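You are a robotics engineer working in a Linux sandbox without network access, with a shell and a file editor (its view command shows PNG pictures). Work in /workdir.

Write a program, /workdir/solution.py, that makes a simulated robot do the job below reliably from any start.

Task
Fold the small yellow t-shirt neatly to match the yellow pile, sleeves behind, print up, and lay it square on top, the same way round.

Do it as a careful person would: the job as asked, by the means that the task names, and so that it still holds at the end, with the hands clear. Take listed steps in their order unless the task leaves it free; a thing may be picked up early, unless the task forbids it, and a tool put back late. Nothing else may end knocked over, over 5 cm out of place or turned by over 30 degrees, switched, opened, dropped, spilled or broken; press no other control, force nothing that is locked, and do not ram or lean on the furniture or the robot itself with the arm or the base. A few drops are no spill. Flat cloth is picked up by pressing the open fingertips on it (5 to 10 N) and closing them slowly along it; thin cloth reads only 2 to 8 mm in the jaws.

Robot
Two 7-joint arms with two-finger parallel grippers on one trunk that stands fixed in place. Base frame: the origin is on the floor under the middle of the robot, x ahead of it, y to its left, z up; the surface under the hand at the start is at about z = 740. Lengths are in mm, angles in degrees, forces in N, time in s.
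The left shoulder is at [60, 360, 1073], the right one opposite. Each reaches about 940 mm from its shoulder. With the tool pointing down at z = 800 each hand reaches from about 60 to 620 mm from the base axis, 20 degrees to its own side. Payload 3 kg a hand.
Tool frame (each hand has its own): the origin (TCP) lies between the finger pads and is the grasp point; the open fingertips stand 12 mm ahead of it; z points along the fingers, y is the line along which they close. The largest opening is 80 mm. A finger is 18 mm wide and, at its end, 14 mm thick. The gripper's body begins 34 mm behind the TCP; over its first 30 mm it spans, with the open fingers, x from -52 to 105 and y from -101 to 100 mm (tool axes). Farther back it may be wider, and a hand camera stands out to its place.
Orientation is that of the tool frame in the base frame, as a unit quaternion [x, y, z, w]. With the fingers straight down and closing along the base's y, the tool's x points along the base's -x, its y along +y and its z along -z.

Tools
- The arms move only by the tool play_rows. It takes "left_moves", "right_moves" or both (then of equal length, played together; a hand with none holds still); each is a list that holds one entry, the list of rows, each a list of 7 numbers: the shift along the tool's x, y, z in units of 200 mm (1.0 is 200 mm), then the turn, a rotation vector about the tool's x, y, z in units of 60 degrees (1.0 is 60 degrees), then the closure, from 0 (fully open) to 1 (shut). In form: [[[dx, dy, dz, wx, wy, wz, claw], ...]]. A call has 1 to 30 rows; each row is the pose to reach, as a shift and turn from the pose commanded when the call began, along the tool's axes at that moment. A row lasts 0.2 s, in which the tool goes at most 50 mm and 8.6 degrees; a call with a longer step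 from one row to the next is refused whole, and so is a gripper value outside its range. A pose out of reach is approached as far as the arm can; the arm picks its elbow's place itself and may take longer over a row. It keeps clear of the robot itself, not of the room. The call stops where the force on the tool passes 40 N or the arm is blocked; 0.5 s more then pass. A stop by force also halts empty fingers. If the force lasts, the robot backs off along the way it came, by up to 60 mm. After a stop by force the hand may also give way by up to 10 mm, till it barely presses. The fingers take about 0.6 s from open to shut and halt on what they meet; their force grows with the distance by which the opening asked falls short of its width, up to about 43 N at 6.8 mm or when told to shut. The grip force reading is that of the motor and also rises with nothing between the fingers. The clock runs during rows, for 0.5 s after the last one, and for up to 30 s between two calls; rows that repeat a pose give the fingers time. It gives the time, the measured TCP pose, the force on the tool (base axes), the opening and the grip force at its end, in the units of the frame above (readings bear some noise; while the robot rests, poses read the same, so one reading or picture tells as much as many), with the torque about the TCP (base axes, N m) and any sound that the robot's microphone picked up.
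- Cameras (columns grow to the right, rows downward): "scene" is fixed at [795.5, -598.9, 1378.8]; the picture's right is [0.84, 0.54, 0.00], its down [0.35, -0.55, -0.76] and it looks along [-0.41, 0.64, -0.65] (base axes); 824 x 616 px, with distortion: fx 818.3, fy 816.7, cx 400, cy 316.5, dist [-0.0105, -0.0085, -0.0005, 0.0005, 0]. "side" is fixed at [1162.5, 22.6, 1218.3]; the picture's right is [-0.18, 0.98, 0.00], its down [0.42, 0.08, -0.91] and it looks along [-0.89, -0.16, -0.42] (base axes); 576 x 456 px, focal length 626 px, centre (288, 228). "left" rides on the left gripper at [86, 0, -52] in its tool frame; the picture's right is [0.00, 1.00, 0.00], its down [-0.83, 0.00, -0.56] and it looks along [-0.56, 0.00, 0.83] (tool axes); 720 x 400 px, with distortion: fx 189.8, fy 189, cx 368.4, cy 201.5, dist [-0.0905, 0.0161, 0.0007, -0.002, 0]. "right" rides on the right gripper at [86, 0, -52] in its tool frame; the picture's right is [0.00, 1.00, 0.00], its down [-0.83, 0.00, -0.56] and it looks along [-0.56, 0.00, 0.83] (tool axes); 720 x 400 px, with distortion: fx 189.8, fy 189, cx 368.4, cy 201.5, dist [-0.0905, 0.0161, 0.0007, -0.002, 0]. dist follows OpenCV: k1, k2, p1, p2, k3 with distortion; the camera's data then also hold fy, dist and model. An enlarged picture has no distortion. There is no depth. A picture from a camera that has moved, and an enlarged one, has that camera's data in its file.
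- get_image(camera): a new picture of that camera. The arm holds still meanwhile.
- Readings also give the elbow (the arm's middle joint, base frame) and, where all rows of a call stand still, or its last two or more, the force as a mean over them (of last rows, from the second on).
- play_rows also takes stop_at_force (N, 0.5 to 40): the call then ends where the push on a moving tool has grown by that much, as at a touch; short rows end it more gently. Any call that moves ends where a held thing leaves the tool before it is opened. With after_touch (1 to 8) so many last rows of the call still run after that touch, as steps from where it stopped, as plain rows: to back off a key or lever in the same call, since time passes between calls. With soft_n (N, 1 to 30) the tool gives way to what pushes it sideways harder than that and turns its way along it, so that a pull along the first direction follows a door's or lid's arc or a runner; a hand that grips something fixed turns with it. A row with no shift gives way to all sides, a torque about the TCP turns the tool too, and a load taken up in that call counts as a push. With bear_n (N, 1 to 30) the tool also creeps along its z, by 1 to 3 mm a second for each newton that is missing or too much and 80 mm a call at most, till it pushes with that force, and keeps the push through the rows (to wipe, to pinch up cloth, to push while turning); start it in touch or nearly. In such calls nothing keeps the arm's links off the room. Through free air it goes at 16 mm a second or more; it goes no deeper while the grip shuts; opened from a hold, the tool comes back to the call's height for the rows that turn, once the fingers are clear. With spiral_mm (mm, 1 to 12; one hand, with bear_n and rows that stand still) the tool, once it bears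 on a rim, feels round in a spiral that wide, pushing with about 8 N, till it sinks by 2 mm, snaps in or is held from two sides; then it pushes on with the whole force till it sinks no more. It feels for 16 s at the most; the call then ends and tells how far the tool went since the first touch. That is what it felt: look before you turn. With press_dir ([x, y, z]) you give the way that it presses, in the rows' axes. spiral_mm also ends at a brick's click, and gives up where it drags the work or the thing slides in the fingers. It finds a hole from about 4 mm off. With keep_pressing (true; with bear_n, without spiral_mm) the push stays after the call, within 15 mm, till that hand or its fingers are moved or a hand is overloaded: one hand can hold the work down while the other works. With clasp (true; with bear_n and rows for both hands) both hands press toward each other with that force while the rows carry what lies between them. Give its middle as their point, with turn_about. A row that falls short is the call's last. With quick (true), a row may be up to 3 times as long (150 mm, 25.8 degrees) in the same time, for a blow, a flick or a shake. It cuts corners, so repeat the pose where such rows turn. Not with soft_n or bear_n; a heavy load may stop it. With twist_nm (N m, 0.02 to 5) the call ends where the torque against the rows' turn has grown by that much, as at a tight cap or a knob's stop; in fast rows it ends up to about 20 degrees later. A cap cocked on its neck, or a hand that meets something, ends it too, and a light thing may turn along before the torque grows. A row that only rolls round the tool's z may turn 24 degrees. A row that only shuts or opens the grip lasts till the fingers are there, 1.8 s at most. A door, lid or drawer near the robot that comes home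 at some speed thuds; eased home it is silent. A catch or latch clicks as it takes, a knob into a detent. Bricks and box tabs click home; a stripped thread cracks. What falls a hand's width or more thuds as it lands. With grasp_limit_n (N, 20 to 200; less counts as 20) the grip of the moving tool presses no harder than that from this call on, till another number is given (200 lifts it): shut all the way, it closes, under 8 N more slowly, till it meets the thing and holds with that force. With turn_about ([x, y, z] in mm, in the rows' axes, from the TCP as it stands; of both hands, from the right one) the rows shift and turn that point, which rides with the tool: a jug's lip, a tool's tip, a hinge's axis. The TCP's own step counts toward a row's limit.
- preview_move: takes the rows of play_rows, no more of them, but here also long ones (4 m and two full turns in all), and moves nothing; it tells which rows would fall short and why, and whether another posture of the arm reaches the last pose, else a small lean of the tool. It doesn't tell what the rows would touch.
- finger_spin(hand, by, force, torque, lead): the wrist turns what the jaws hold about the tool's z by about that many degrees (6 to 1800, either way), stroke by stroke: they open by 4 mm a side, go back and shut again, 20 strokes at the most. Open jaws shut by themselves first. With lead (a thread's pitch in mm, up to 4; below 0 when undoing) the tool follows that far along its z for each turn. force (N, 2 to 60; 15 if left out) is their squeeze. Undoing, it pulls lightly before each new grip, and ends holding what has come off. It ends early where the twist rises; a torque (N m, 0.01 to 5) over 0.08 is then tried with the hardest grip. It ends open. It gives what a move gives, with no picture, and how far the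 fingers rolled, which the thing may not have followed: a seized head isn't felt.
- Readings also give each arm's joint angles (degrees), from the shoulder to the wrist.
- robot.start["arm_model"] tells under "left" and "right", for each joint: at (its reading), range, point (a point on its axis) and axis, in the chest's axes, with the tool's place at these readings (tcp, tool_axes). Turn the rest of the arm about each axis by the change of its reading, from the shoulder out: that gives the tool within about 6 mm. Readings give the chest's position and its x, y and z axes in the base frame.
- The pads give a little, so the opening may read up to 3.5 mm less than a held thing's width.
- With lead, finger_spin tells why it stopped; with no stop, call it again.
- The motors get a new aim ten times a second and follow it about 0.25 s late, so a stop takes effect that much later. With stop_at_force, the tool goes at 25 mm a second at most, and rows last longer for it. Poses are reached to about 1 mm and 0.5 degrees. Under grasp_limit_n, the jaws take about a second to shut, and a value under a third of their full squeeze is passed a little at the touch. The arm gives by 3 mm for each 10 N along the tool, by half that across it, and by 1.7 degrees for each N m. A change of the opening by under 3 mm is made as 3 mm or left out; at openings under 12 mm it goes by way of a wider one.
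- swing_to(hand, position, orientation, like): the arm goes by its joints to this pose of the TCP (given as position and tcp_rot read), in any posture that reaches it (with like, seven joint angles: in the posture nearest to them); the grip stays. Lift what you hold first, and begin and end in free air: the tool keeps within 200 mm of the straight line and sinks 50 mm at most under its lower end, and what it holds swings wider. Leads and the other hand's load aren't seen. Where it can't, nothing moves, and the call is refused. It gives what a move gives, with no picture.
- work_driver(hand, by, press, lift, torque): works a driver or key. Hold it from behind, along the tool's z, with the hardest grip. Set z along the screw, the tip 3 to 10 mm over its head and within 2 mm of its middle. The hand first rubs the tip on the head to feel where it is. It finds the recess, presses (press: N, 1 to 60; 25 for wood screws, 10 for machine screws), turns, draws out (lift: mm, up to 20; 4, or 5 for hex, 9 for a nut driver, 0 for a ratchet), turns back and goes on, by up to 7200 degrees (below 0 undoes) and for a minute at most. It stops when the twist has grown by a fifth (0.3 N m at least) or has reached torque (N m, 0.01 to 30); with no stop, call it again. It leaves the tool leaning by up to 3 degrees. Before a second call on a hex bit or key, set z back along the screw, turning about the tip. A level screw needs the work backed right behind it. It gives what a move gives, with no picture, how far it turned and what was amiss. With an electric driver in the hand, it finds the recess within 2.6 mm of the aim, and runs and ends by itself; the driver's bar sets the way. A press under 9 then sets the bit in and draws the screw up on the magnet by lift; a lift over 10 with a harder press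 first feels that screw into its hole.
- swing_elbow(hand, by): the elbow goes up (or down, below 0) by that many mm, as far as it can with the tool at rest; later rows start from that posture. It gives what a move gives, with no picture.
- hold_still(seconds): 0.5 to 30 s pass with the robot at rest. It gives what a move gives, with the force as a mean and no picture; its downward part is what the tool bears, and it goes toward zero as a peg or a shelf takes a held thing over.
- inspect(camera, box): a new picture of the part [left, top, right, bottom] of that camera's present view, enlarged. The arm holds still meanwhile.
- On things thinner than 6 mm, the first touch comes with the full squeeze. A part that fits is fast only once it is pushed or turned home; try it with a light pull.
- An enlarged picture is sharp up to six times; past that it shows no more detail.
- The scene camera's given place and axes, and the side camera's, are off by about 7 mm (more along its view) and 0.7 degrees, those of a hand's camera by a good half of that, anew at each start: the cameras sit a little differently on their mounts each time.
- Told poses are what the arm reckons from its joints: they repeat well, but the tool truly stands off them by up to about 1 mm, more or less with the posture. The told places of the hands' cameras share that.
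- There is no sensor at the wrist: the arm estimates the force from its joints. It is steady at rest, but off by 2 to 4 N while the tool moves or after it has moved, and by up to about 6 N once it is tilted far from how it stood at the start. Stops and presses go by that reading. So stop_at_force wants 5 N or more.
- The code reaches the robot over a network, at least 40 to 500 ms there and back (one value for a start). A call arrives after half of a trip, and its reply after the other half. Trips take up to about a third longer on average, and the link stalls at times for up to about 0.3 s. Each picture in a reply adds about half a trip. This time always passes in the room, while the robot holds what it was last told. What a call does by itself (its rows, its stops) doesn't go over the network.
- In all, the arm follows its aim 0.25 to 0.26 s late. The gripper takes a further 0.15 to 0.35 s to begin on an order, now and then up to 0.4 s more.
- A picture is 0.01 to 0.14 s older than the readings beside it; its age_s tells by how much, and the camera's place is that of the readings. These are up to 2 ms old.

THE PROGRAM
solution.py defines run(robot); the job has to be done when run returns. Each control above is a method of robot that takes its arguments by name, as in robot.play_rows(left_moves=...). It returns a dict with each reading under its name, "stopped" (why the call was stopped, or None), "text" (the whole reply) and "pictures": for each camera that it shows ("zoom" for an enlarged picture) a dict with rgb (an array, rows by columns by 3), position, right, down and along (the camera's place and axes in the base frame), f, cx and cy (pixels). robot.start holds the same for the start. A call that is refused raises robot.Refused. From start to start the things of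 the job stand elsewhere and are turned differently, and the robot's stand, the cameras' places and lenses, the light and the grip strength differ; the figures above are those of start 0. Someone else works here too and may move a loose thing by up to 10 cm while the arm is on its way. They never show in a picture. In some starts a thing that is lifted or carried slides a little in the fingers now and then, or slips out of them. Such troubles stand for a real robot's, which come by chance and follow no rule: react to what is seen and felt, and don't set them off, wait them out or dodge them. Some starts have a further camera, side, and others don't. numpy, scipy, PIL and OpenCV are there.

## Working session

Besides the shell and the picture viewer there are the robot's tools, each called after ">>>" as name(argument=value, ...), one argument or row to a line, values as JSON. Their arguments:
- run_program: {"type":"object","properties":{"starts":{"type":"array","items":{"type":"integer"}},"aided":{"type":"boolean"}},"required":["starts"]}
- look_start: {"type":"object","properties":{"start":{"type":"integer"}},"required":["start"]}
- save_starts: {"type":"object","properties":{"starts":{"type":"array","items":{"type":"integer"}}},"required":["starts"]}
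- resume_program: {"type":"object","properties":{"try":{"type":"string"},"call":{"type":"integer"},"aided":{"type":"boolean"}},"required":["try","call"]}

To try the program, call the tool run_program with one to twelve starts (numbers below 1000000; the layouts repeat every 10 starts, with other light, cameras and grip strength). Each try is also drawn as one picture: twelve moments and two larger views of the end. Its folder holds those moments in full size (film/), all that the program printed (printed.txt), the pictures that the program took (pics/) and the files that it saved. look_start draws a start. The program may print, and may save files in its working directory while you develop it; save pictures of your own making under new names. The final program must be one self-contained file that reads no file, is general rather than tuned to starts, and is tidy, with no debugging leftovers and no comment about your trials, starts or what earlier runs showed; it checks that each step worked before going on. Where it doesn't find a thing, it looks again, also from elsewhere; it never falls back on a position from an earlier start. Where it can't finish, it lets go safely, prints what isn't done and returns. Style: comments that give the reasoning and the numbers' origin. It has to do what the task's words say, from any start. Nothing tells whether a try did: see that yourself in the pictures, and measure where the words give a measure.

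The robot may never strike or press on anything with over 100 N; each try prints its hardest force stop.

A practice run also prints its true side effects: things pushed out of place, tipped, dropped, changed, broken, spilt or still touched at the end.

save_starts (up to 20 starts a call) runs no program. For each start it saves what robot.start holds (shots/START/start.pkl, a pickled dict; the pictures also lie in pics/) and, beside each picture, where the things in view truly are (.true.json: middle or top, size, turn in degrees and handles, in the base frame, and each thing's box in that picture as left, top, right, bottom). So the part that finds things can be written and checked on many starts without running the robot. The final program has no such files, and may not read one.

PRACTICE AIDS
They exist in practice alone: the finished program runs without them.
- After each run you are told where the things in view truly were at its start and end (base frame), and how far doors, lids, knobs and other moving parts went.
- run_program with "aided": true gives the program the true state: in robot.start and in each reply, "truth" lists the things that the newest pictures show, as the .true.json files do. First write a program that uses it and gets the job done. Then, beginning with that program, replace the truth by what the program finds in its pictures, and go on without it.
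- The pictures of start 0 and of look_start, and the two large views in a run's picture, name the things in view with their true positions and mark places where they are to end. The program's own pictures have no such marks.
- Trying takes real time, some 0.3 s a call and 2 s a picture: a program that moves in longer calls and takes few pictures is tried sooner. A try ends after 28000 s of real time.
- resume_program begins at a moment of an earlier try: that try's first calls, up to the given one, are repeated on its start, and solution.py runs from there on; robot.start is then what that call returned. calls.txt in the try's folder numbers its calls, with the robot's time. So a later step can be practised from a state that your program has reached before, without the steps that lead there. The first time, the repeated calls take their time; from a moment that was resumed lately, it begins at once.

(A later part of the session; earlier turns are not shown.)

View /workdir/w/m.png

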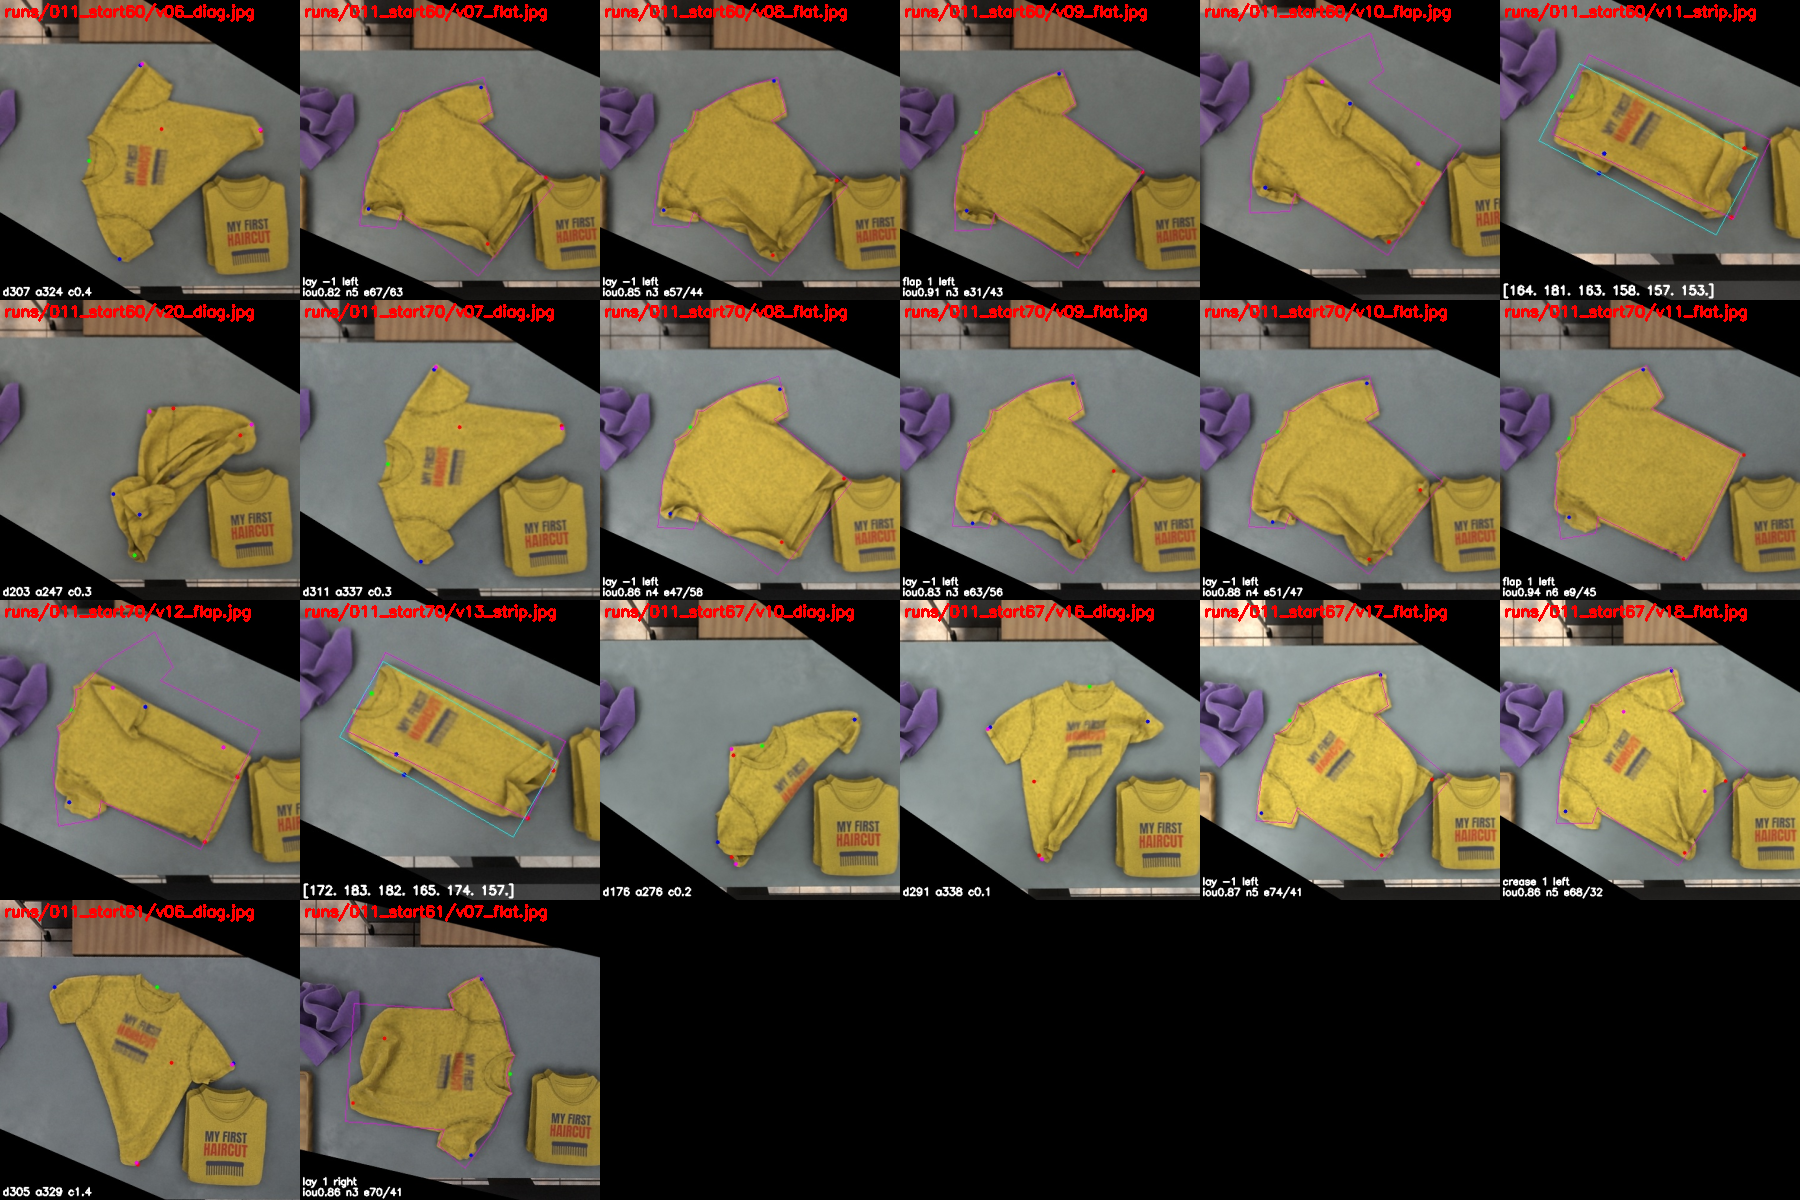

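```bash
cd /workdir; wc -l dev/main.py; sed -n 1,330p dev/main.py
```

```text
1037 dev/main.py
"""Fold the yellow t-shirt like those on the yellow pile and lay it on top of them.

1. Open it out.  What hangs lowest from any grip is a corner, so a few regrasps end with
   two opposite corners in the hands.  Laid down by these, the shirt shows a third corner,
   and laid down by a sleeve and the hem corner under it, it lies flat.
2. Fold the sides.  Hung from one lengthwise crease, that side falls behind; the other side
   is laid on the table first and the body is draped back over it, print up.
3. Fold it in half.  Picked up across its middle and trailed onto the pile, the hem half
   ends under the collar half.
Each step ends with a look, and what is seen decides the next one.

Places on the table are complex numbers x + iy, directions are complex numbers of length 1,
and heights count from the table top.  Lengths are in mm, angles in degrees.
"""
import cv2
import numpy as np
from scipy import ndimage
from scipy.optimize import least_squares
from scipy.spatial.transform import Rotation
import os, re, time  #D
np.set_printoptions(precision=1, suppress=True, linewidth=220)  #D
_LOG = open('log.txt', 'w'); _N = [0]  #D
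START = int((re.findall(r'start(\d+)', os.getcwd()) or [0])[-1])  #D
def log(*a): print(*[np.round(v, 2) if isinstance(v, (float, complex)) else v for v in a], file=_LOG, flush=True)  #D
def save(name, rgb): _N[0] += 1; cv2.imwrite('v%02d_%s.jpg' % (_N[0], name), np.ascontiguousarray(rgb[..., ::-1]))  #D

# The robot, from its description.
HANDS = ('left', 'right')
OTHER = {'left': 'right', 'right': 'left'}
SIDE = {'left': 1, 'right': -1}
SHOULDER = {'left': 60 + 360j, 'right': 60 - 360j}
TABLE = 740.0
SHOULDER_HEIGHT = 1073.0 - TABLE
CAMERA_AT = np.array([86.0, 0.0, -52.0])
CAMERA_AXES = np.array([[0, 1, 0], [-0.826, 0, -0.563], [-0.563, 0, 0.826]])
# Distance from shoulder to wrist that the elbow's range allows, less 15 mm at each end.
STRETCH = (207, 707)
# Turn of the hand against the arm's direction that the last joint allows, less 15 degrees.
YAW_RANGE = {'left': (-194, 104), 'right': (-104, 194)}

# The shirt's measures as u + iv: u runs from the back of the neck to the hem, v across.
COLLAR, SHOULDER_SEAM = -13 + 49j, 20 + 135j
SLEEVE_TIP, CUFF_END, ARMPIT, HEM_CORNER = 90 + 245j, 163 + 192j, 150 + 152j, 402 + 150j
BAND = 122                     # u of the middle of the print's red line
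# A folded shirt of the pile, about its middle: its red line, its size and its thickness.
PILE_BAND, PILE_LENGTH, PILE_WIDTH, LAYER = 27, 222, 183, 21

FEASIBLE = 7                   # a plan that costs more breaks a limit of the arms or the table
TIME_LIMIT = 1500              # s; no new attempt is begun after this
TIME_LIMIT = 300  #D


class Mishap(Exception):
    """A step didn't work out; the shirt is opened out anew."""


# ---------------------------------------------------------------------------- geometry

def cis(angle):
    return np.exp(1j * np.radians(angle))


def deg(z):
    return np.angle(z, deg=True)


def unit(z):
    return z / (np.abs(z) + 1e-9)


def dot(a, b):
    return (a * np.conj(b)).real


def mirrored(half):
    """The closed outline of which these points are one half."""
    half = np.array(half, complex)
    return np.concatenate([half, np.conj(half[::-1])])


def along_outline(corners, step):
    return np.concatenate([np.linspace(a, b, int(abs(b - a) / step) + 1, endpoint=False)
                           for a, b in zip(corners, np.roll(corners, -1))])


FLAT = mirrored([2 + 15j, COLLAR, -3 + 56j, SHOULDER_SEAM, SLEEVE_TIP, CUFF_END, ARMPIT, HEM_CORNER])
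FOLDED = mirrored([-95 + 15j, -108 + 49j, -99 + 58j, -87 + 88j, 97 + 87j, 107 + 76j])


class Frame:
    """Axes on the table: an origin and the direction of u."""

    def __init__(self, origin, axis):
        self.origin, self.axis = origin, axis

    def __call__(self, local):
        return self.origin + self.axis * local

    def local(self, place):
        return (place - self.origin) / self.axis


# ---------------------------------------------------------------------------- the arms

def tool_axes(yaw, lean):
    """Fingers down and turned by yaw, then pointing toward `lean` by its length in degrees.

    They close along i * cis(yaw), and the camera is on the side -cis(yaw).
    """
    tilt = Rotation.from_rotvec([lean.imag, -lean.real, 0], degrees=True)
    return (tilt * Rotation.from_euler('z', yaw, degrees=True)).as_matrix() @ np.diag([-1.0, 1, -1])


def stretch(hand, place, height, lean):
    """Distance from shoulder to wrist; the wrist is 207 behind the TCP and 88 off its axis."""
    tilt = np.radians(np.abs(lean))
    level, up = np.sin(tilt) * unit(lean), -np.cos(tilt)
    away, rise = SHOULDER[hand] - place + 207 * level, SHOULDER_HEIGHT - height + 207 * up
    axial = dot(away, level) + rise * up
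    return np.hypot(axial, np.sqrt(np.abs(away) ** 2 + rise ** 2 - axial ** 2) - 88)


def overstretch(hand, place, height, lean):
    length = stretch(hand, place, height, lean)
    return np.maximum(length - STRETCH[1], STRETCH[0] - length)


def allowed_yaw(hand, place, yaw):
    return np.clip(yaw, *(deg(place - SHOULDER[hand]) + np.array(YAW_RANGE[hand])))


def to(place=np.nan, height=np.nan, yaw=np.nan, lean=np.nan, gap=np.nan):
    """A way point of one hand; what is left out stays as it is."""
    return np.array([place, height, yaw, lean, gap], complex)


def parked(hand):
    """Out of the other arm's way and above all that stands on the table."""
    return to(430 + 480j * SIDE[hand], 330, 0, 0)


def viewing(hand, target, height):
    """The pose that has the camera over the target, or as near to that as the arm gets."""
    distance, outward = abs(target - SHOULDER[hand]), unit(target - SHOULDER[hand])
    radius = np.clip(distance, 300, 560)
    # The fingers hide the far rim of the picture, so its middle aims 17 degrees past the
    # target; the camera itself looks 34 degrees ahead of the fingers.
    lean = (np.degrees(np.arctan2(distance - radius, height)) - 17) * outward
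    x, y, z = tool_axes(deg(outward), lean) @ CAMERA_AT
    return to(SHOULDER[hand] + radius * outward - complex(x, y), height - z, deg(outward), lean, 80)


class Arms:
    """Plays way points as rows and keeps track of the commanded poses and of what is held."""

    def __init__(self, robot):
        self.robot, self.reading = robot, robot.start
        if 't' not in self.reading: self.reading = robot.hold_still(seconds=.5)  #D
        self.pose, self.axes, self.holding = {}, {}, set()
        for hand in HANDS:
            self.pose[hand] = to(yaw=0, gap=self.reading[hand + '_width'])
            self.pose[hand][2] = deg(complex(*self.reading[hand + '_position'][:2]) - SHOULDER[hand]) + SIDE[hand] * self.reading[hand + '_joint angles'][6]  #D
            self.take_reading(hand)

    def place(self, hand):
        return self.pose[hand][0]

    def height(self, hand):
        return self.pose[hand][1].real

    def yaw(self, hand):
        return self.pose[hand][2].real

    def has_cloth(self, hand):
        """Shut on nothing the jaws read 0, on one layer 2 mm."""
        return self.reading[hand + '_width'] > 1

    def take_stock(self):
        """After a call that broke off, go by what the jaws read."""
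        self.holding = {hand for hand in HANDS if 1 < self.reading[hand + '_width'] < 25}
        for hand in HANDS:
            self.pose[hand][4] = 0 if hand in self.holding else max(40, self.reading[hand + '_width'])

    def take_reading(self, hand):
        x, y, z = self.reading[hand + '_position']
        axes = Rotation.from_quat(self.reading[hand + '_tcp_rot']).as_matrix()
        lean = unit(complex(*axes[:2, 2])) * np.degrees(np.arccos(min(1, -axes[2, 2])))
        upright = tool_axes(0, lean).T @ axes
        yaw = self.yaw(hand) + deg(complex(upright[0, 0], -upright[1, 0]) / cis(self.yaw(hand)))
        self.pose[hand] = to(complex(x, y), z - TABLE, yaw, lean, self.pose[hand][4])
        self.axes[hand] = axes

    @staticmethod
    def reachable_axes(hand, pose):
        """The pose's axes, leaning out or in by as much as it takes to reach its place."""
        place, height, yaw, lean = pose[0], pose[1].real, pose[2].real, pose[3]
        far = stretch(hand, place, height, lean) > np.mean(STRETCH)
        leans = lean + (1 if far else -1) * unit(place - SHOULDER[hand]) * np.arange(90)
        # Near the table the hand's body, 105 from its axis, limits the lean.
        leans = leans[np.abs(leans) <= max(abs(lean), min(60, 28 + height / 4))]
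        lean = leans[np.argmin(np.maximum(overstretch(hand, place, height, leans), 0))]
        return tool_axes(allowed_yaw(hand, place, yaw), lean)

    def steps(self, ways, speeds):
        """Cut the ways into steps that a row allows (50 mm and 8.6 degrees), both hands abreast."""
        pose, axes, steps = dict(self.pose), dict(self.axes), []
        for k in range(max(map(len, ways.values()))):
            goal = {hand: np.where(np.isnan(way[k]), pose[hand], way[k]) if k < len(way) else pose[hand]
                    for hand, way in ways.items()}
            change = np.abs([goal[hand] - pose[hand] for hand in ways])
            count = max(np.hypot(change[:, 0], change[:, 1]).max() / speeds[min(k, len(speeds) - 1)],
                        np.hypot(change[:, 2], change[:, 3]).max() / 8, 1)
            for left in range(int(np.ceil(count)), 0, -1):
                aim = {hand: pose[hand] + (goal[hand] - pose[hand]) / left for hand in ways}
                turn = {hand: Rotation.from_matrix(axes[hand].T @ self.reachable_axes(hand, aim[hand]))
                        for hand in ways}
                parts = int(np.degrees(max(t.magnitude() for t in turn.values())) / 8.4) + 1
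                for share in np.arange(1, parts + 1) / parts:
                    steps.append({hand: (pose[hand] + share * (aim[hand] - pose[hand]),
                                         axes[hand] @ Rotation.from_rotvec(share * turn[hand].as_rotvec()).as_matrix())
                                  for hand in ways})
                for hand in ways:
                    pose[hand], axes[hand] = steps[-1][hand]
        return steps

    def row(self, hand, pose, axes):
        change = pose - self.pose[hand]
        shift = self.axes[hand].T @ [change[0].real, change[0].imag, change[1].real]
        turn = Rotation.from_matrix(self.axes[hand].T @ axes).as_rotvec(degrees=True)
        return [float(v) for v in (*shift / 200, *turn / 60, np.clip(1 - pose[4].real / 80, 0, 1))]

    def move(self, speeds=(48,), **ways):
        """Lead each hand through its way points; speeds are in mm a row, one for each leg."""
        steps = self.steps(ways, speeds)
        for first in range(0, len(steps), 30):
            chunk = steps[first:first + 30]
            self.reading = self.robot.play_rows(
                **{hand + '_moves': [[self.row(hand, *step[hand]) for step in chunk]] for hand in ways})
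            trouble = self.reading['stopped']
            if self.reading['t'] > TIME_LIMIT + 40: raise SystemExit  #D
            for hand in ways:
                self.pose[hand], self.axes[hand] = chunk[-1][hand]
                x, y, z = self.reading[hand + '_position']
                miss = np.hypot(abs(complex(x, y) - self.place(hand)), z - TABLE - self.height(hand))
                if miss > 4: log('   MISS', hand, miss, self.pose[hand])  #D
                if miss > 4 or self.reading['stopped']:
                    self.take_reading(hand)
                if miss > 25:
                    trouble = trouble or f'the {hand} arm fell short'
                if self.pose[hand][4].real > 10:
                    self.holding.discard(hand)
            log('  t=%.1f (%d rows)' % (self.reading['t'], len(chunk)), *[f"{h[0].upper()} {np.round(self.reading[h + '_position'])} y{self.yaw(h):.0f} w{self.reading[h + '_width']} F{np.array(self.reading[h + '_wrist_force'])}" for h in ways])  #D
            if trouble: log('   TEXT', [l for l in self.reading['text'].split('\n') if not l.startswith(('left_', 'right_', 'chest', 't:'))])  #D
            for hand in [hand for hand in self.holding if not self.has_cloth(hand)]:
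                self.holding.discard(hand)
                trouble = f'the cloth slipped out of the {hand} hand'
            if trouble:
                raise Mishap(trouble)

    def carry(self, stops, speeds=(48,), apart=0):
        """Move both hands with the cloth between them; they turn with the line that joins them.

        A stop is (left place, right place, height, lean, gap).  `apart` leans the wrists
        away from each other.
        """
        middle, half = (self.place('left') + self.place('right')) / 2, (self.place('left') - self.place('right')) / 2
        height, yaw = self.height('left'), {hand: self.yaw(hand) for hand in HANDS}
        ways, legs = {hand: [] for hand in HANDS}, []
        for k, (left, right, new_height, lean, gap) in enumerate(stops):
            ratio = (left - right) / 2 / half
            # Short chords, so that the span hardly changes while the pair turns.
            count = int(abs(deg(ratio)) / 20) + 1
            for remaining in range(count, 0, -1):
                middle += ((left + right) / 2 - middle) / remaining
                height += (new_height - height) / remaining
                half *= ratio ** (1 / count)
                legs.append(speeds[min(k, len(speeds) - 1)])
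                for hand in HANDS:
                    yaw[hand] += deg(ratio) / count
                    ways[hand].append(to(middle + SIDE[hand] * half, height, yaw[hand],
                                         lean - apart * SIDE[hand] * unit(half), gap))
        self.move(legs, **ways)

    def stance(self, hand, place, closing, slack=0, turn=0, lean=0):
        """Yaw and lean for a pinch that closes within `slack` degrees of a direction.

        Both fingertips must touch, so the hand leans about the closing line only: by 18
        degrees with the camera going down, by 35 with it going up.  `turn` is still to come.
        """
        off, flip, pitch = np.meshgrid(np.linspace(-slack, slack, 9), 180 * np.arange(-2, 4), np.arange(-18, 36))
        yaws = deg(closing) - 90 + flip + off
        leans = -pitch * cis(yaws)
        cost = (6 * np.maximum(overstretch(hand, place, 13, leans), 0) + np.abs(leans - lean) + np.abs(off)
                + 0.15 * np.abs(yaws - self.yaw(hand)) + 9 * np.abs(allowed_yaw(hand, place, yaws) - yaws)
                + np.abs(allowed_yaw(hand, place, yaws + turn) - yaws - turn))
        return place, yaws.flat[cost.argmin()], leans.flat[cost.argmin()]

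    def pinch(self, stances, gap, floor=0):
        """Press the open fingertips on the cloth with about 7 N, shut them and lift a little."""
        for _ in range(2):
            # The fingertips stand 12 ahead of the TCP and are 18 wide.
            touch = {hand: floor + 1 + 12 * cis(abs(lean)).real + 9 * cis(abs(lean)).imag
                     for hand, (_, _, lean) in stances.items()}
            # At 12 mm a row an unseen thing under the fingers is met with less than 100 N.
            self.move((48, 40, 12, 8), **{
                hand: [to(place, touch[hand] + 110, yaw, lean, gap)] + [to(height=touch[hand] + h) for h in (44, 8, 0)]
                for hand, (place, yaw, lean) in stances.items()})
            # The arm gives by 0.3 mm for each N.
            level = {hand: self.height(hand) + np.clip(0.3 * (self.reading[hand + '_wrist_force'][2] - 7), -1.5, 8)
                     for hand in stances}
            self.move((16,), **{hand: [to(height=level[hand]), to(gap=0), to(height=level[hand] + 15)] for hand in stances})
            self.holding |= {hand for hand in stances if self.has_cloth(hand)}
            stances = {hand: stance for hand, stance in stances.items() if hand not in self.holding}
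            if not stances:
                return
            log('EMPTY', stances)  #D
        raise Mishap('the fingers closed on nothing')

    def rise(self, hand):
        """Way point that clears the things on the table before the hand travels."""
        return to(height=max(self.height(hand), 150))

    def picture(self, hand, places, height):
        """An enlarged picture of these places; the box comes from the camera's stated lens."""
        away = np.asarray(places) - self.place(hand)
        rays = np.column_stack([away.real, away.imag, np.full(len(away), height - self.height(hand))])
        rays = (rays @ self.axes[hand] - CAMERA_AT) @ CAMERA_AXES.T
        rays = rays[:, :2] / np.maximum(rays[:, 2:], 30)
        r2 = np.minimum((rays ** 2).sum(1, keepdims=True), 6)
        pixels = [368, 201] + 190 * rays * (1 - 0.09 * r2 + 0.016 * r2 ** 2)
```

```bash
cd /workdir; sed -n 330,700p dev/main.py
```

```text
        pixels = [368, 201] + 190 * rays * (1 - 0.09 * r2 + 0.016 * r2 ** 2)
        box = [*np.clip(pixels.min(0), 0, [680, 360]), *np.clip(pixels.max(0), 40, [720, 400])]
        reply = self.robot.inspect(camera=hand, box=[int(v) for v in box])
        self.truth = ([t for t in reply.get('truth') or [] if 'small' in t['name']] or [None])[0]  #D
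        if self.truth: log('   truth', {k: v for k, v in self.truth.items() if k in ('own_corners', 'neck', 'lies_open', 'top_z')})  #D
        return reply['pictures']['zoom']


# ---------------------------------------------------------------------------- seeing

class Top:
    """A hand camera's picture laid out on a level plane, as seen from straight above."""

    def __init__(self, picture, middle, half, height=4, mm=1.5):
        self.picture, self.height, self.mm, self.corner = picture, height, mm, middle + half * (1 + 1j)
        ticks = mm * np.arange(int(2 * half / mm))
        self.places = self.corner - ticks[:, None] - 1j * ticks
        self.camera, self.camera_height = complex(*picture['position'][:2]), picture['position'][2] - TABLE
        away = self.places - self.camera
        rays = np.dstack([away.real, away.imag, np.full(away.shape, height - self.camera_height)])
        depth = np.maximum(rays @ picture['along'], 1)
        x, y = rays @ picture['right'] / depth, rays @ picture['down'] / depth
        r2 = np.minimum(x * x + y * y, 7)
        k1, k2 = (0, 0) if picture.get('dist') is None else picture['dist'][:2]
        scale = 1 + k1 * r2 + k2 * r2 ** 2
        column = picture['cx'] + picture['f'] * x * scale - 0.5
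        row = picture['cy'] + picture.get('fy', picture['f']) * y * scale - 0.5
        rows, columns = picture['rgb'].shape[:2]
        own_hand = (y > 0.58) | ((y > 0.2) & (np.abs(x) > 0.25) & (np.abs(x) < 0.45 + 1.3 * (y - 0.2)))
        self.seen = (r2 < 6) & ~own_hand & (column > 0) & (column < columns - 1) & (row > 0) & (row < rows - 1)
        rgb = cv2.remap(picture['rgb'], column.astype(np.float32), row.astype(np.float32), cv2.INTER_LINEAR)
        self.draw = rgb.copy()  #D
        self.rgb = cv2.GaussianBlur(rgb.astype(np.float32), (0, 0), 0.8)
        # Colours as shares of the brightness, which shade leaves alone.  The shirt's yellow
        # reads about 0.28 and wood 0.13; the print's red reads about 0.35.
        r, g, b = np.moveaxis(self.rgb / (self.rgb.sum(2, keepdims=True) + 20), 2, 0)
        self.red = (r - g > 0.2) & (g > b)
        self.yellow = (np.minimum(r, g) - b > 0.19) | self.red

    def index(self, places):
        offset = (self.corner - np.asarray(places)) / self.mm
        return np.array([offset.real, offset.imag])

    def read(self, field, places):
        places = np.asarray(places)
        return ndimage.map_coordinates(np.asarray(field, np.float32), self.index(places.ravel()),
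                                       order=1, mode='nearest').reshape(places.shape)

    def outside(self, mask):
        """Distance from a region, below zero within it."""
        return self.mm * (ndimage.distance_transform_edt(~mask) - ndimage.distance_transform_edt(mask))

    def filled(self, corners):
        mask = np.zeros(self.places.shape, np.uint8)
        return cv2.fillPoly(mask, [self.index(corners)[::-1].T.round().astype(np.int32)], 1) > 0

    def blobs(self, mask, least):
        """The connected parts of a region that are larger than `least` mm2, largest first."""
        labels, _ = ndimage.label(mask)
        areas = np.bincount(labels.ravel())[1:] * self.mm ** 2
        return [labels == k + 1 for k in np.argsort(-areas) if areas[k] > least]

    def cloth(self, without=False):
        """The largest piece of yellow cloth with its print, or None."""
        blobs = self.blobs(ndimage.binary_opening(self.yellow & ~np.asarray(without)), 5000)
        return ndimage.binary_fill_holes(blobs[0]) if blobs else None

    def bands(self, within=True):
        """The print's red lines, each as a frame whose v runs along the lettering."""
        frames = []
        for blob in self.blobs(ndimage.binary_closing(self.red & within, iterations=int(6 / self.mm) + 1), 700):
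            spots = self.places[blob]
            spread = ((spots - spots.mean()) ** 2).mean()
            frames.append(Frame(spots.mean(), 1j * unit(np.sqrt(spread))))
        return frames

    def fit(self, mask, corners, guesses):
        """Lay an outline on a region; gives its frame and its points' mean miss."""
        outside, points = self.outside(mask).astype(np.float32), along_outline(corners, 8)

        def misses(q):
            return self.read(outside, complex(q[0], q[1]) + cis(q[2]) * points)

        def slopes(q):
            return np.column_stack([misses(q + step / 2) - misses(q - step / 2) for step in np.eye(3)])

        best = min((least_squares(misses, [f.origin.real, f.origin.imag, deg(f.axis)], slopes, loss='soft_l1',
                                  f_scale=4, x_scale=[4, 4, 1], max_nfev=30) for f in guesses), key=lambda r: r.cost)
        return Frame(complex(*best.x[:2]), cis(best.x[2])), np.abs(best.fun).mean()
    def px(self, p): return tuple(int(round(v)) for v in self.index(p)[::-1])  #D
    def mark(self, p, col=(255, 0, 255), r=3): cv2.circle(self.draw, self.px(p), r, col, -1)  #D
    def poly(self, P, col=(255, 0, 255)): [cv2.line(self.draw, self.px(a), self.px(b), col, 1) for a, b in zip(P, np.roll(P, -1))]  #D
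    def text(self, s, k=0): cv2.putText(self.draw, s, (4, len(self.draw) - 8 - 18 * k), 0, .55, (255, 255, 255), 2)  #D


def tip(spots, score):
    """The outermost of a cloth's spots by some score, and the direction from it into the cloth."""
    end = spots[np.argmax(score)]
    return end, unit(spots[np.abs(spots - end) < 45].mean() - end)


def edges(local, u):
    """Where a cloth, given by its spots in a frame, ends to both sides at one u."""
    across = local.imag[np.abs(local.real - u) < 8]
    if len(across) < 20:
        raise Mishap('the shirt is not where it was laid')
    return np.percentile(across, [0.5, 99.5])


def folded_shirt(top):
    """Find a folded shirt by its red line and its outline; gives its frame and the misfit."""
    cloth, found = ndimage.binary_fill_holes(top.yellow), [(None, np.inf)]
    for band in top.bands():
        # The print lies toward the fold, which tells the collar's end from the other.
        guesses = [Frame(band.origin - PILE_BAND * axis, axis) for axis in (band.axis, -band.axis)]
        for frame, miss in (top.fit(cloth, FOLDED, [guess]) for guess in guesses):
            found.append((frame, miss + 0.2 * abs(frame(PILE_BAND) - band.origin)))
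    return min(found, key=lambda f: f[1])


# ---------------------------------------------------------------------------- planning

def wall(excess, scale):
    """A cost that is 1 at a limit and grows e-fold with each `scale` past it."""
    return np.exp(np.minimum(excess / scale, 40))


def carry_cost(hand, place, height):
    # The reach with as much lean as the height allows, less 20 mm.
    radius, limit = np.abs(place - SHOULDER[hand]), np.interp(height, [15, 100, 330, 560], [810, 855, 900, 860])
    return wall(radius - limit, 12) + wall(300 - radius, 15)


def clash_cost(left, right):
    """Seen from above, each wrist has to stay 160 from the other arm, on its own side of it."""
    wrists = {hand: p + 88 * unit(SHOULDER[hand] - p) for hand, p in zip(HANDS, (left, right))}
    gaps = []
    for hand in HANDS:
        local = (wrists[hand] - wrists[OTHER[hand]]) / unit(wrists[OTHER[hand]] - SHOULDER[OTHER[hand]])
        gaps.append(np.where(local.real > 0, np.abs(local), SIDE[hand] * local.imag))
    return wall(178 - np.minimum(*gaps), 11) + 0.3 * wall(178 - np.minimum(*gaps), 80)


class Room:
    """A map of the table and of what stands on it, and what it costs to use its places."""

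    def __init__(self, tops, pile, pile_height):
        self.map = tops[0]
        bare, seen = [self.bare_table(top, pile) for top in tops], np.sum([top.seen for top in tops], axis=0)
        # What lies off the table's plane shifts from picture to picture, so most must agree.
        agreed = np.sum([b | top.yellow & top.seen for b, top in zip(bare, tops)], axis=0) > 0.7 * seen
        bare, shirt = np.any(bare, axis=0), np.any([top.yellow for top in tops], axis=0)
        surface = self.map.blobs(ndimage.binary_opening(agreed, iterations=3), 0)[0]
        spots = np.append(self.map.places[surface], pile(FOLDED))
        hull = cv2.convexHull(np.float32(np.column_stack([spots.real, spots.imag])))[:, 0]
        table = self.map.filled(hull @ [1, 1j])
        # A thing is what no picture shows as bare table, save the shirts and their shadows.
        things = table & (seen > 0) & ~bare
        things = ndimage.binary_opening(things & (self.map.outside(shirt) > 25), iterations=2)
        self.to_edge, self.to_things = -self.map.outside(table), self.map.outside(things)
        self.put_pile(pile, pile_height)

    @staticmethod
    def bare_table(top, pile):
        """What has the colour that prevails round the pile, at 0.55 to 1.35 times its brightness."""
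        colour = np.median(top.rgb[top.seen & ~top.yellow & (np.abs(top.places - pile(-100 - 200j)) < 260)], axis=0)
        ratio = np.log((top.rgb + 5) / (colour + 5))
        return top.seen & (np.ptp(ratio, axis=2) < 0.09) & (ratio.mean(2) > -0.6) & (ratio.mean(2) < 0.3)

    def put_pile(self, pile, height):
        self.pile, self.pile_height = pile, height
        to_pile = self.map.outside(self.map.filled(pile(FOLDED * 1.09)))
        # Cloth may at need hang over the edge or touch the pile, but must keep off other things.
        self.for_cloth = sum(weight * np.logaddexp(0, (margin - distance) / 12) for distance, margin, weight in
                             ((self.to_edge, 5, 3), (to_pile, 10, 4), (self.to_things, 20, 10)))
        # Fingers reach 45 from the TCP; the hand's body clears the pile, but not taller things.
        self.for_hand = (wall(35 - self.to_edge, 15) + wall(50 - to_pile, 12) + 0.5 / (1 + wall(to_pile - 100, 15))
                         + wall(85 - self.to_things, 18))

    def cloth_cost(self, places):
        return np.mean([self.map.read(self.for_cloth, p) for p in places], axis=0)

    def low_cost(self, place):
        return self.map.read(self.for_hand, place)

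    def pinch_cost(self, hand, place, closing=None):
        """A hand can lean out to reach 70 farther, but only about the line along which it closes."""
        away = place - SHOULDER[hand]
        share = 0.7 if closing is None else np.abs((unit(away) / closing).imag)
        return wall(np.abs(away) - 770 - 65 * share, 12) + wall(320 - np.abs(away), 15) + self.low_cost(place)

    def pair_cost(self, left, right, closing=None):
        return self.pinch_cost('left', left, closing) + self.pinch_cost('right', right, closing) + clash_cost(left, right)

    def cheapest(self, cost):
        """The place and direction with the least cost: a coarse search, then a fine one round it."""
        grid = self.map.places[::5, ::5][self.to_edge[::5, ::5] > -60]
        places, directions = grid[np.abs(grid - 60) < 950], cis(np.arange(0, 360, 10))
        for _ in range(2):
            places, directions = (a.ravel() for a in np.meshgrid(places, directions))
            costs = cost(places, directions)
            place, direction = places[costs.argmin()], directions[costs.argmin()]
            ticks = np.arange(-30, 31, 6)
            places, directions = place + ticks[:, None] + 1j * ticks, direction * cis(np.arange(-10, 11, 2))
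        return float(costs.min()), place, direction

    def plan_trail(self, hand, start):
        """Where one hand ends trailing the shirt, and which way, for the other to take its tail."""
        def cost(end, way):
            total = carry_cost(hand, end - 480 * way, 520) + carry_cost(hand, end, 90)
            total += np.minimum(self.low_cost(end - 30 * way), 2) + 0.001 * np.abs(end - 480 * way - start)
            total += self.cloth_cost([end - way * (back + side) for back in (80, 200, 320, 460) for side in (50j, -50j)])
            for tail in (end - 340 * way, end - 440 * way):
                total += 0.5 * self.pinch_cost(OTHER[hand], tail) + 0.5 * clash_cost(*(end, tail)[::SIDE[hand]])
            return total
        return self.cheapest(cost)

    def plan_lay(self, span, shape, sequel):
        """Where two hands end laying down a hanging shape, and how far they travel for it.

        The shape counts from the middle between the hands, to the left and (imaginary) down.
        `sequel` gives the cost of what comes next, from a function that places the shape's
        points on the table.  Where the arms can't reach far enough the travel is cut short,
        which leaves the far end crumpled.
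        """
        depth, plans = shape.imag.max(), []
        for side, cut in ((1, 0), (-1, 0), (1, 70), (-1, 70), (1, 140), (-1, 140)):
            if plans and min(plans)[0] < cut / 35:
                break
            travel = depth + 30 - cut

            def cost(middle, leftward):
                def put(z):
                    return middle + leftward * (z.real + 1j * side * min(z.imag, travel))
                total = cut / 35 + self.cloth_cost([put(z) for z in shape]) + sequel(put)
                for back, height in ((0, 30), (travel, depth), (travel, min(depth, travel))):
                    left, right = put(span / 2 + 1j * back), put(-span / 2 + 1j * back)
                    total += (carry_cost('left', left, height) + carry_cost('right', right, height)
                              + clash_cost(left, right)) * (0.5 if back else 1)
                # At the end the wrists lean 70 ahead.
                total += clash_cost(put(span / 2 - 70j), put(-span / 2 - 70j))
                return total + self.low_cost(put(span / 2 + 0j)) + self.low_cost(put(-span / 2 + 0j))

            total, middle, leftward = self.cheapest(cost)
            plans.append((total, len(plans), middle, leftward, 1j * side * leftward, travel))
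        total, _, *plan = min(plans)
        return (total, *plan)

    def plan_drape(self, span, collar_hand, side):
        """Where the hands drape the shirt into a strip which they can then take across its middle.

        Gives the middle of the strip's far crease and the direction from the right hand to the
        left; the strip lies to the `side` of that direction.
        """
        def cost(middle, leftward):
            across, to_collar = 1j * side * leftward, SIDE[collar_hand] * leftward
            strip = [middle + to_collar * u + across * s for u in (-205, -100, 0, 100, 215) for s in (0, 90, 180)]
            total = 2 * self.cloth_cost(strip)
            for s, height in ((150, 340), (-105, 140), (175, 38)):
                left, right = middle + across * s + span / 2 * leftward, middle + across * s - span / 2 * leftward
                total += carry_cost('left', left, height) + carry_cost('right', right, height) + clash_cost(left, right)
            total += self.low_cost(left) + self.low_cost(right)
            return total + self.waist_cost(middle + 90 * across + 70j * to_collar, middle + 90 * across - 70j * to_collar)
        return self.cheapest(cost)

    def waist_cost(self, left, right):
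        """Two hands close together lean 14 degrees apart, which sets each wrist 50 farther out."""
        leftward = unit(left - right)
        return (clash_cost(left + 50 * leftward, right - 50 * leftward) + self.low_cost(left) + self.low_cost(right)
                + wall(overstretch('left', left, 15, -14 * leftward) + 8, 12)
                + wall(overstretch('right', right, 15, 14 * leftward) + 8, 12))


# ---------------------------------------------------------------------------- the job

class Job:
    def __init__(self, robot):
        self.robot, self.arms = robot, Arms(robot)
        self.room = self.shirt = None

    # -- looking

    def snap(self, hand, target, half, height=4):
        picture = self.arms.picture(hand, target + half * cis(np.arange(0, 360, 30)), height)
        top = Top(picture, target, half + 60, height, 1.5 if half > 200 else 1)
        if self.arms.truth: [top.mark(complex(*c[:2]), col) for c, col in zip(self.arms.truth['own_corners'] + [self.arms.truth['neck']], [(255, 0, 0)] * 2 + [(0, 0, 255)] * 2 + [(0, 255, 0)])]  #D
        return top

    def look(self, target, half, camera_height, height=4, hand=None):
        """Look with the nearer hand, while the other one keeps out of the picture."""
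        hand = hand or min(HANDS, key=lambda h: abs(target - SHOULDER[h]))
        self.arms.move(**{hand: [self.arms.rise(hand), viewing(hand, target, camera_height)],
                          OTHER[hand]: [self.arms.rise(OTHER[hand]), parked(OTHER[hand])]})
        return self.snap(hand, target, half, height)

    def pile_in(self, top, margin):
        """The part of a view that the pile covers, from its foot to its top."""
        rise = (self.room.pile_height - top.height) / (top.camera_height - top.height)
        covered = False
        for places in (top.places, top.places + rise * (top.camera - top.places)):
            local = self.room.pile.local(places)
            covered |= (np.abs(local.real) < PILE_LENGTH / 2 + margin) & (np.abs(local.imag) < PILE_WIDTH / 2 + margin)
        return covered

    def shirt_in(self, top):
        cloth = top.cloth(without=self.pile_in(top, 20))
        if cloth is None:
            save('lost', top.draw)  #D
            raise Mishap('the shirt is not where it was expected')
        self.shirt = top.places[cloth].mean()
        return cloth

    def find_pile(self, near):
        """Look straight down on the pile.  The height at which its outline fits is its height."""
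        picture = self.look(near, 190, 400, 2 * LAYER).picture
        # A shirt is widest halfway up its thickness.
        tops = [Top(picture, near, 250, (layers - 0.5) * LAYER, 2) for layers in range(2, 6)]
        (pile, miss), top = min(((folded_shirt(top), top) for top in tops), key=lambda f: f[0][1] + f[1].height / 30)
        log('pile', *((pile.origin, deg(pile.axis)) if pile else ()), miss, top.height)  #D
        if pile: top.poly(pile(FOLDED)); save('pile', top.draw)  #D
        if miss > 8:
            raise Mishap('the pile is not to be seen')
        return pile, top.height + LAYER / 2

    def survey(self, shift):
        """Map the table from both hands' cameras, and find the pile and the shirt."""
        arms, pictures = self.arms, []
        for target in (480, 760):
            arms.move(**{hand: [arms.rise(hand), viewing(hand, target + shift + 250j * SIDE[hand], 520)] for hand in HANDS})
            pictures += [self.robot.get_image(camera=hand)['pictures'][hand] for hand in HANDS]
        pile, miss = min((folded_shirt(Top(p, 550, 600, 2 * LAYER, 2.5)) for p in pictures), key=lambda f: f[1])
        log('survey', miss)  #D
        if miss > 14:
            if self.room is None:
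                raise Mishap('the pile is not to be seen')
            pile, height = self.room.pile, self.room.pile_height
        else:
            pile, height = self.find_pile(pile.origin)
        self.room = Room([Top(p, 650 + 150j, 850, 0, 5) for p in pictures], pile, height)
        m = self.room.map; m.draw[self.room.to_things < 0] = (255, 0, 0); m.draw[abs(self.room.to_edge) < 6] = (0, 255, 0); m.poly(pile(FOLDED)); save('room', m.draw)  #D
        found = []
        for top in (Top(p, 600, 700, 30, 4) for p in pictures):
            cloth = top.cloth(without=self.pile_in(top, 20) | (self.room.map.read(self.room.to_edge, top.places) < -100))
            if cloth is not None:
                found.append(top.places[cloth].mean())
        self.shirt = complex(np.median(np.real(found)), np.median(np.imag(found))) if found else pile.origin

    # -- opening the shirt out

    def take_heap(self):
        """Take a little cloth from the top of the heap, which stands about 100 high."""
        top = self.look(self.shirt, 220, 420, 60)
        cloth = self.shirt_in(top)
        place = top.places.flat[top.outside(cloth).argmin()]
        top.mark(place); save('heap', top.draw)  #D
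        hand = min(HANDS, key=lambda h: abs(place - SHOULDER[h]))
        _, yaw, lean = self.arms.stance(hand, place, 1j * unit(place - SHOULDER[hand]))
        self.arms.move((48, 25), **{hand: [to(place, 150, yaw, lean, 56), to(height=70), to(gap=0), to(height=95)],
                                    OTHER[hand]: [parked(OTHER[hand])]})
        if self.arms.has_cloth(hand):
            self.arms.holding.add(hand)

    def take_corner(self, top, cloth):
        """Take the shirt at the corner that sticks out most, of those that a hand can pinch."""
        spots = top.places[cloth][::5]
        hand, cost = min(((hand, self.room.pinch_cost(hand, spots) - np.abs(spots - spots.mean()) / 25) for hand in HANDS),
                         key=lambda option: option[1].min())
        end, inward = tip(spots, -cost)
        if self.room.pinch_cost(hand, end + 22 * inward) > 3 * FEASIBLE:
            raise Mishap('no hand can pinch the shirt where it lies')
        log('corner', hand, end)  #D
```

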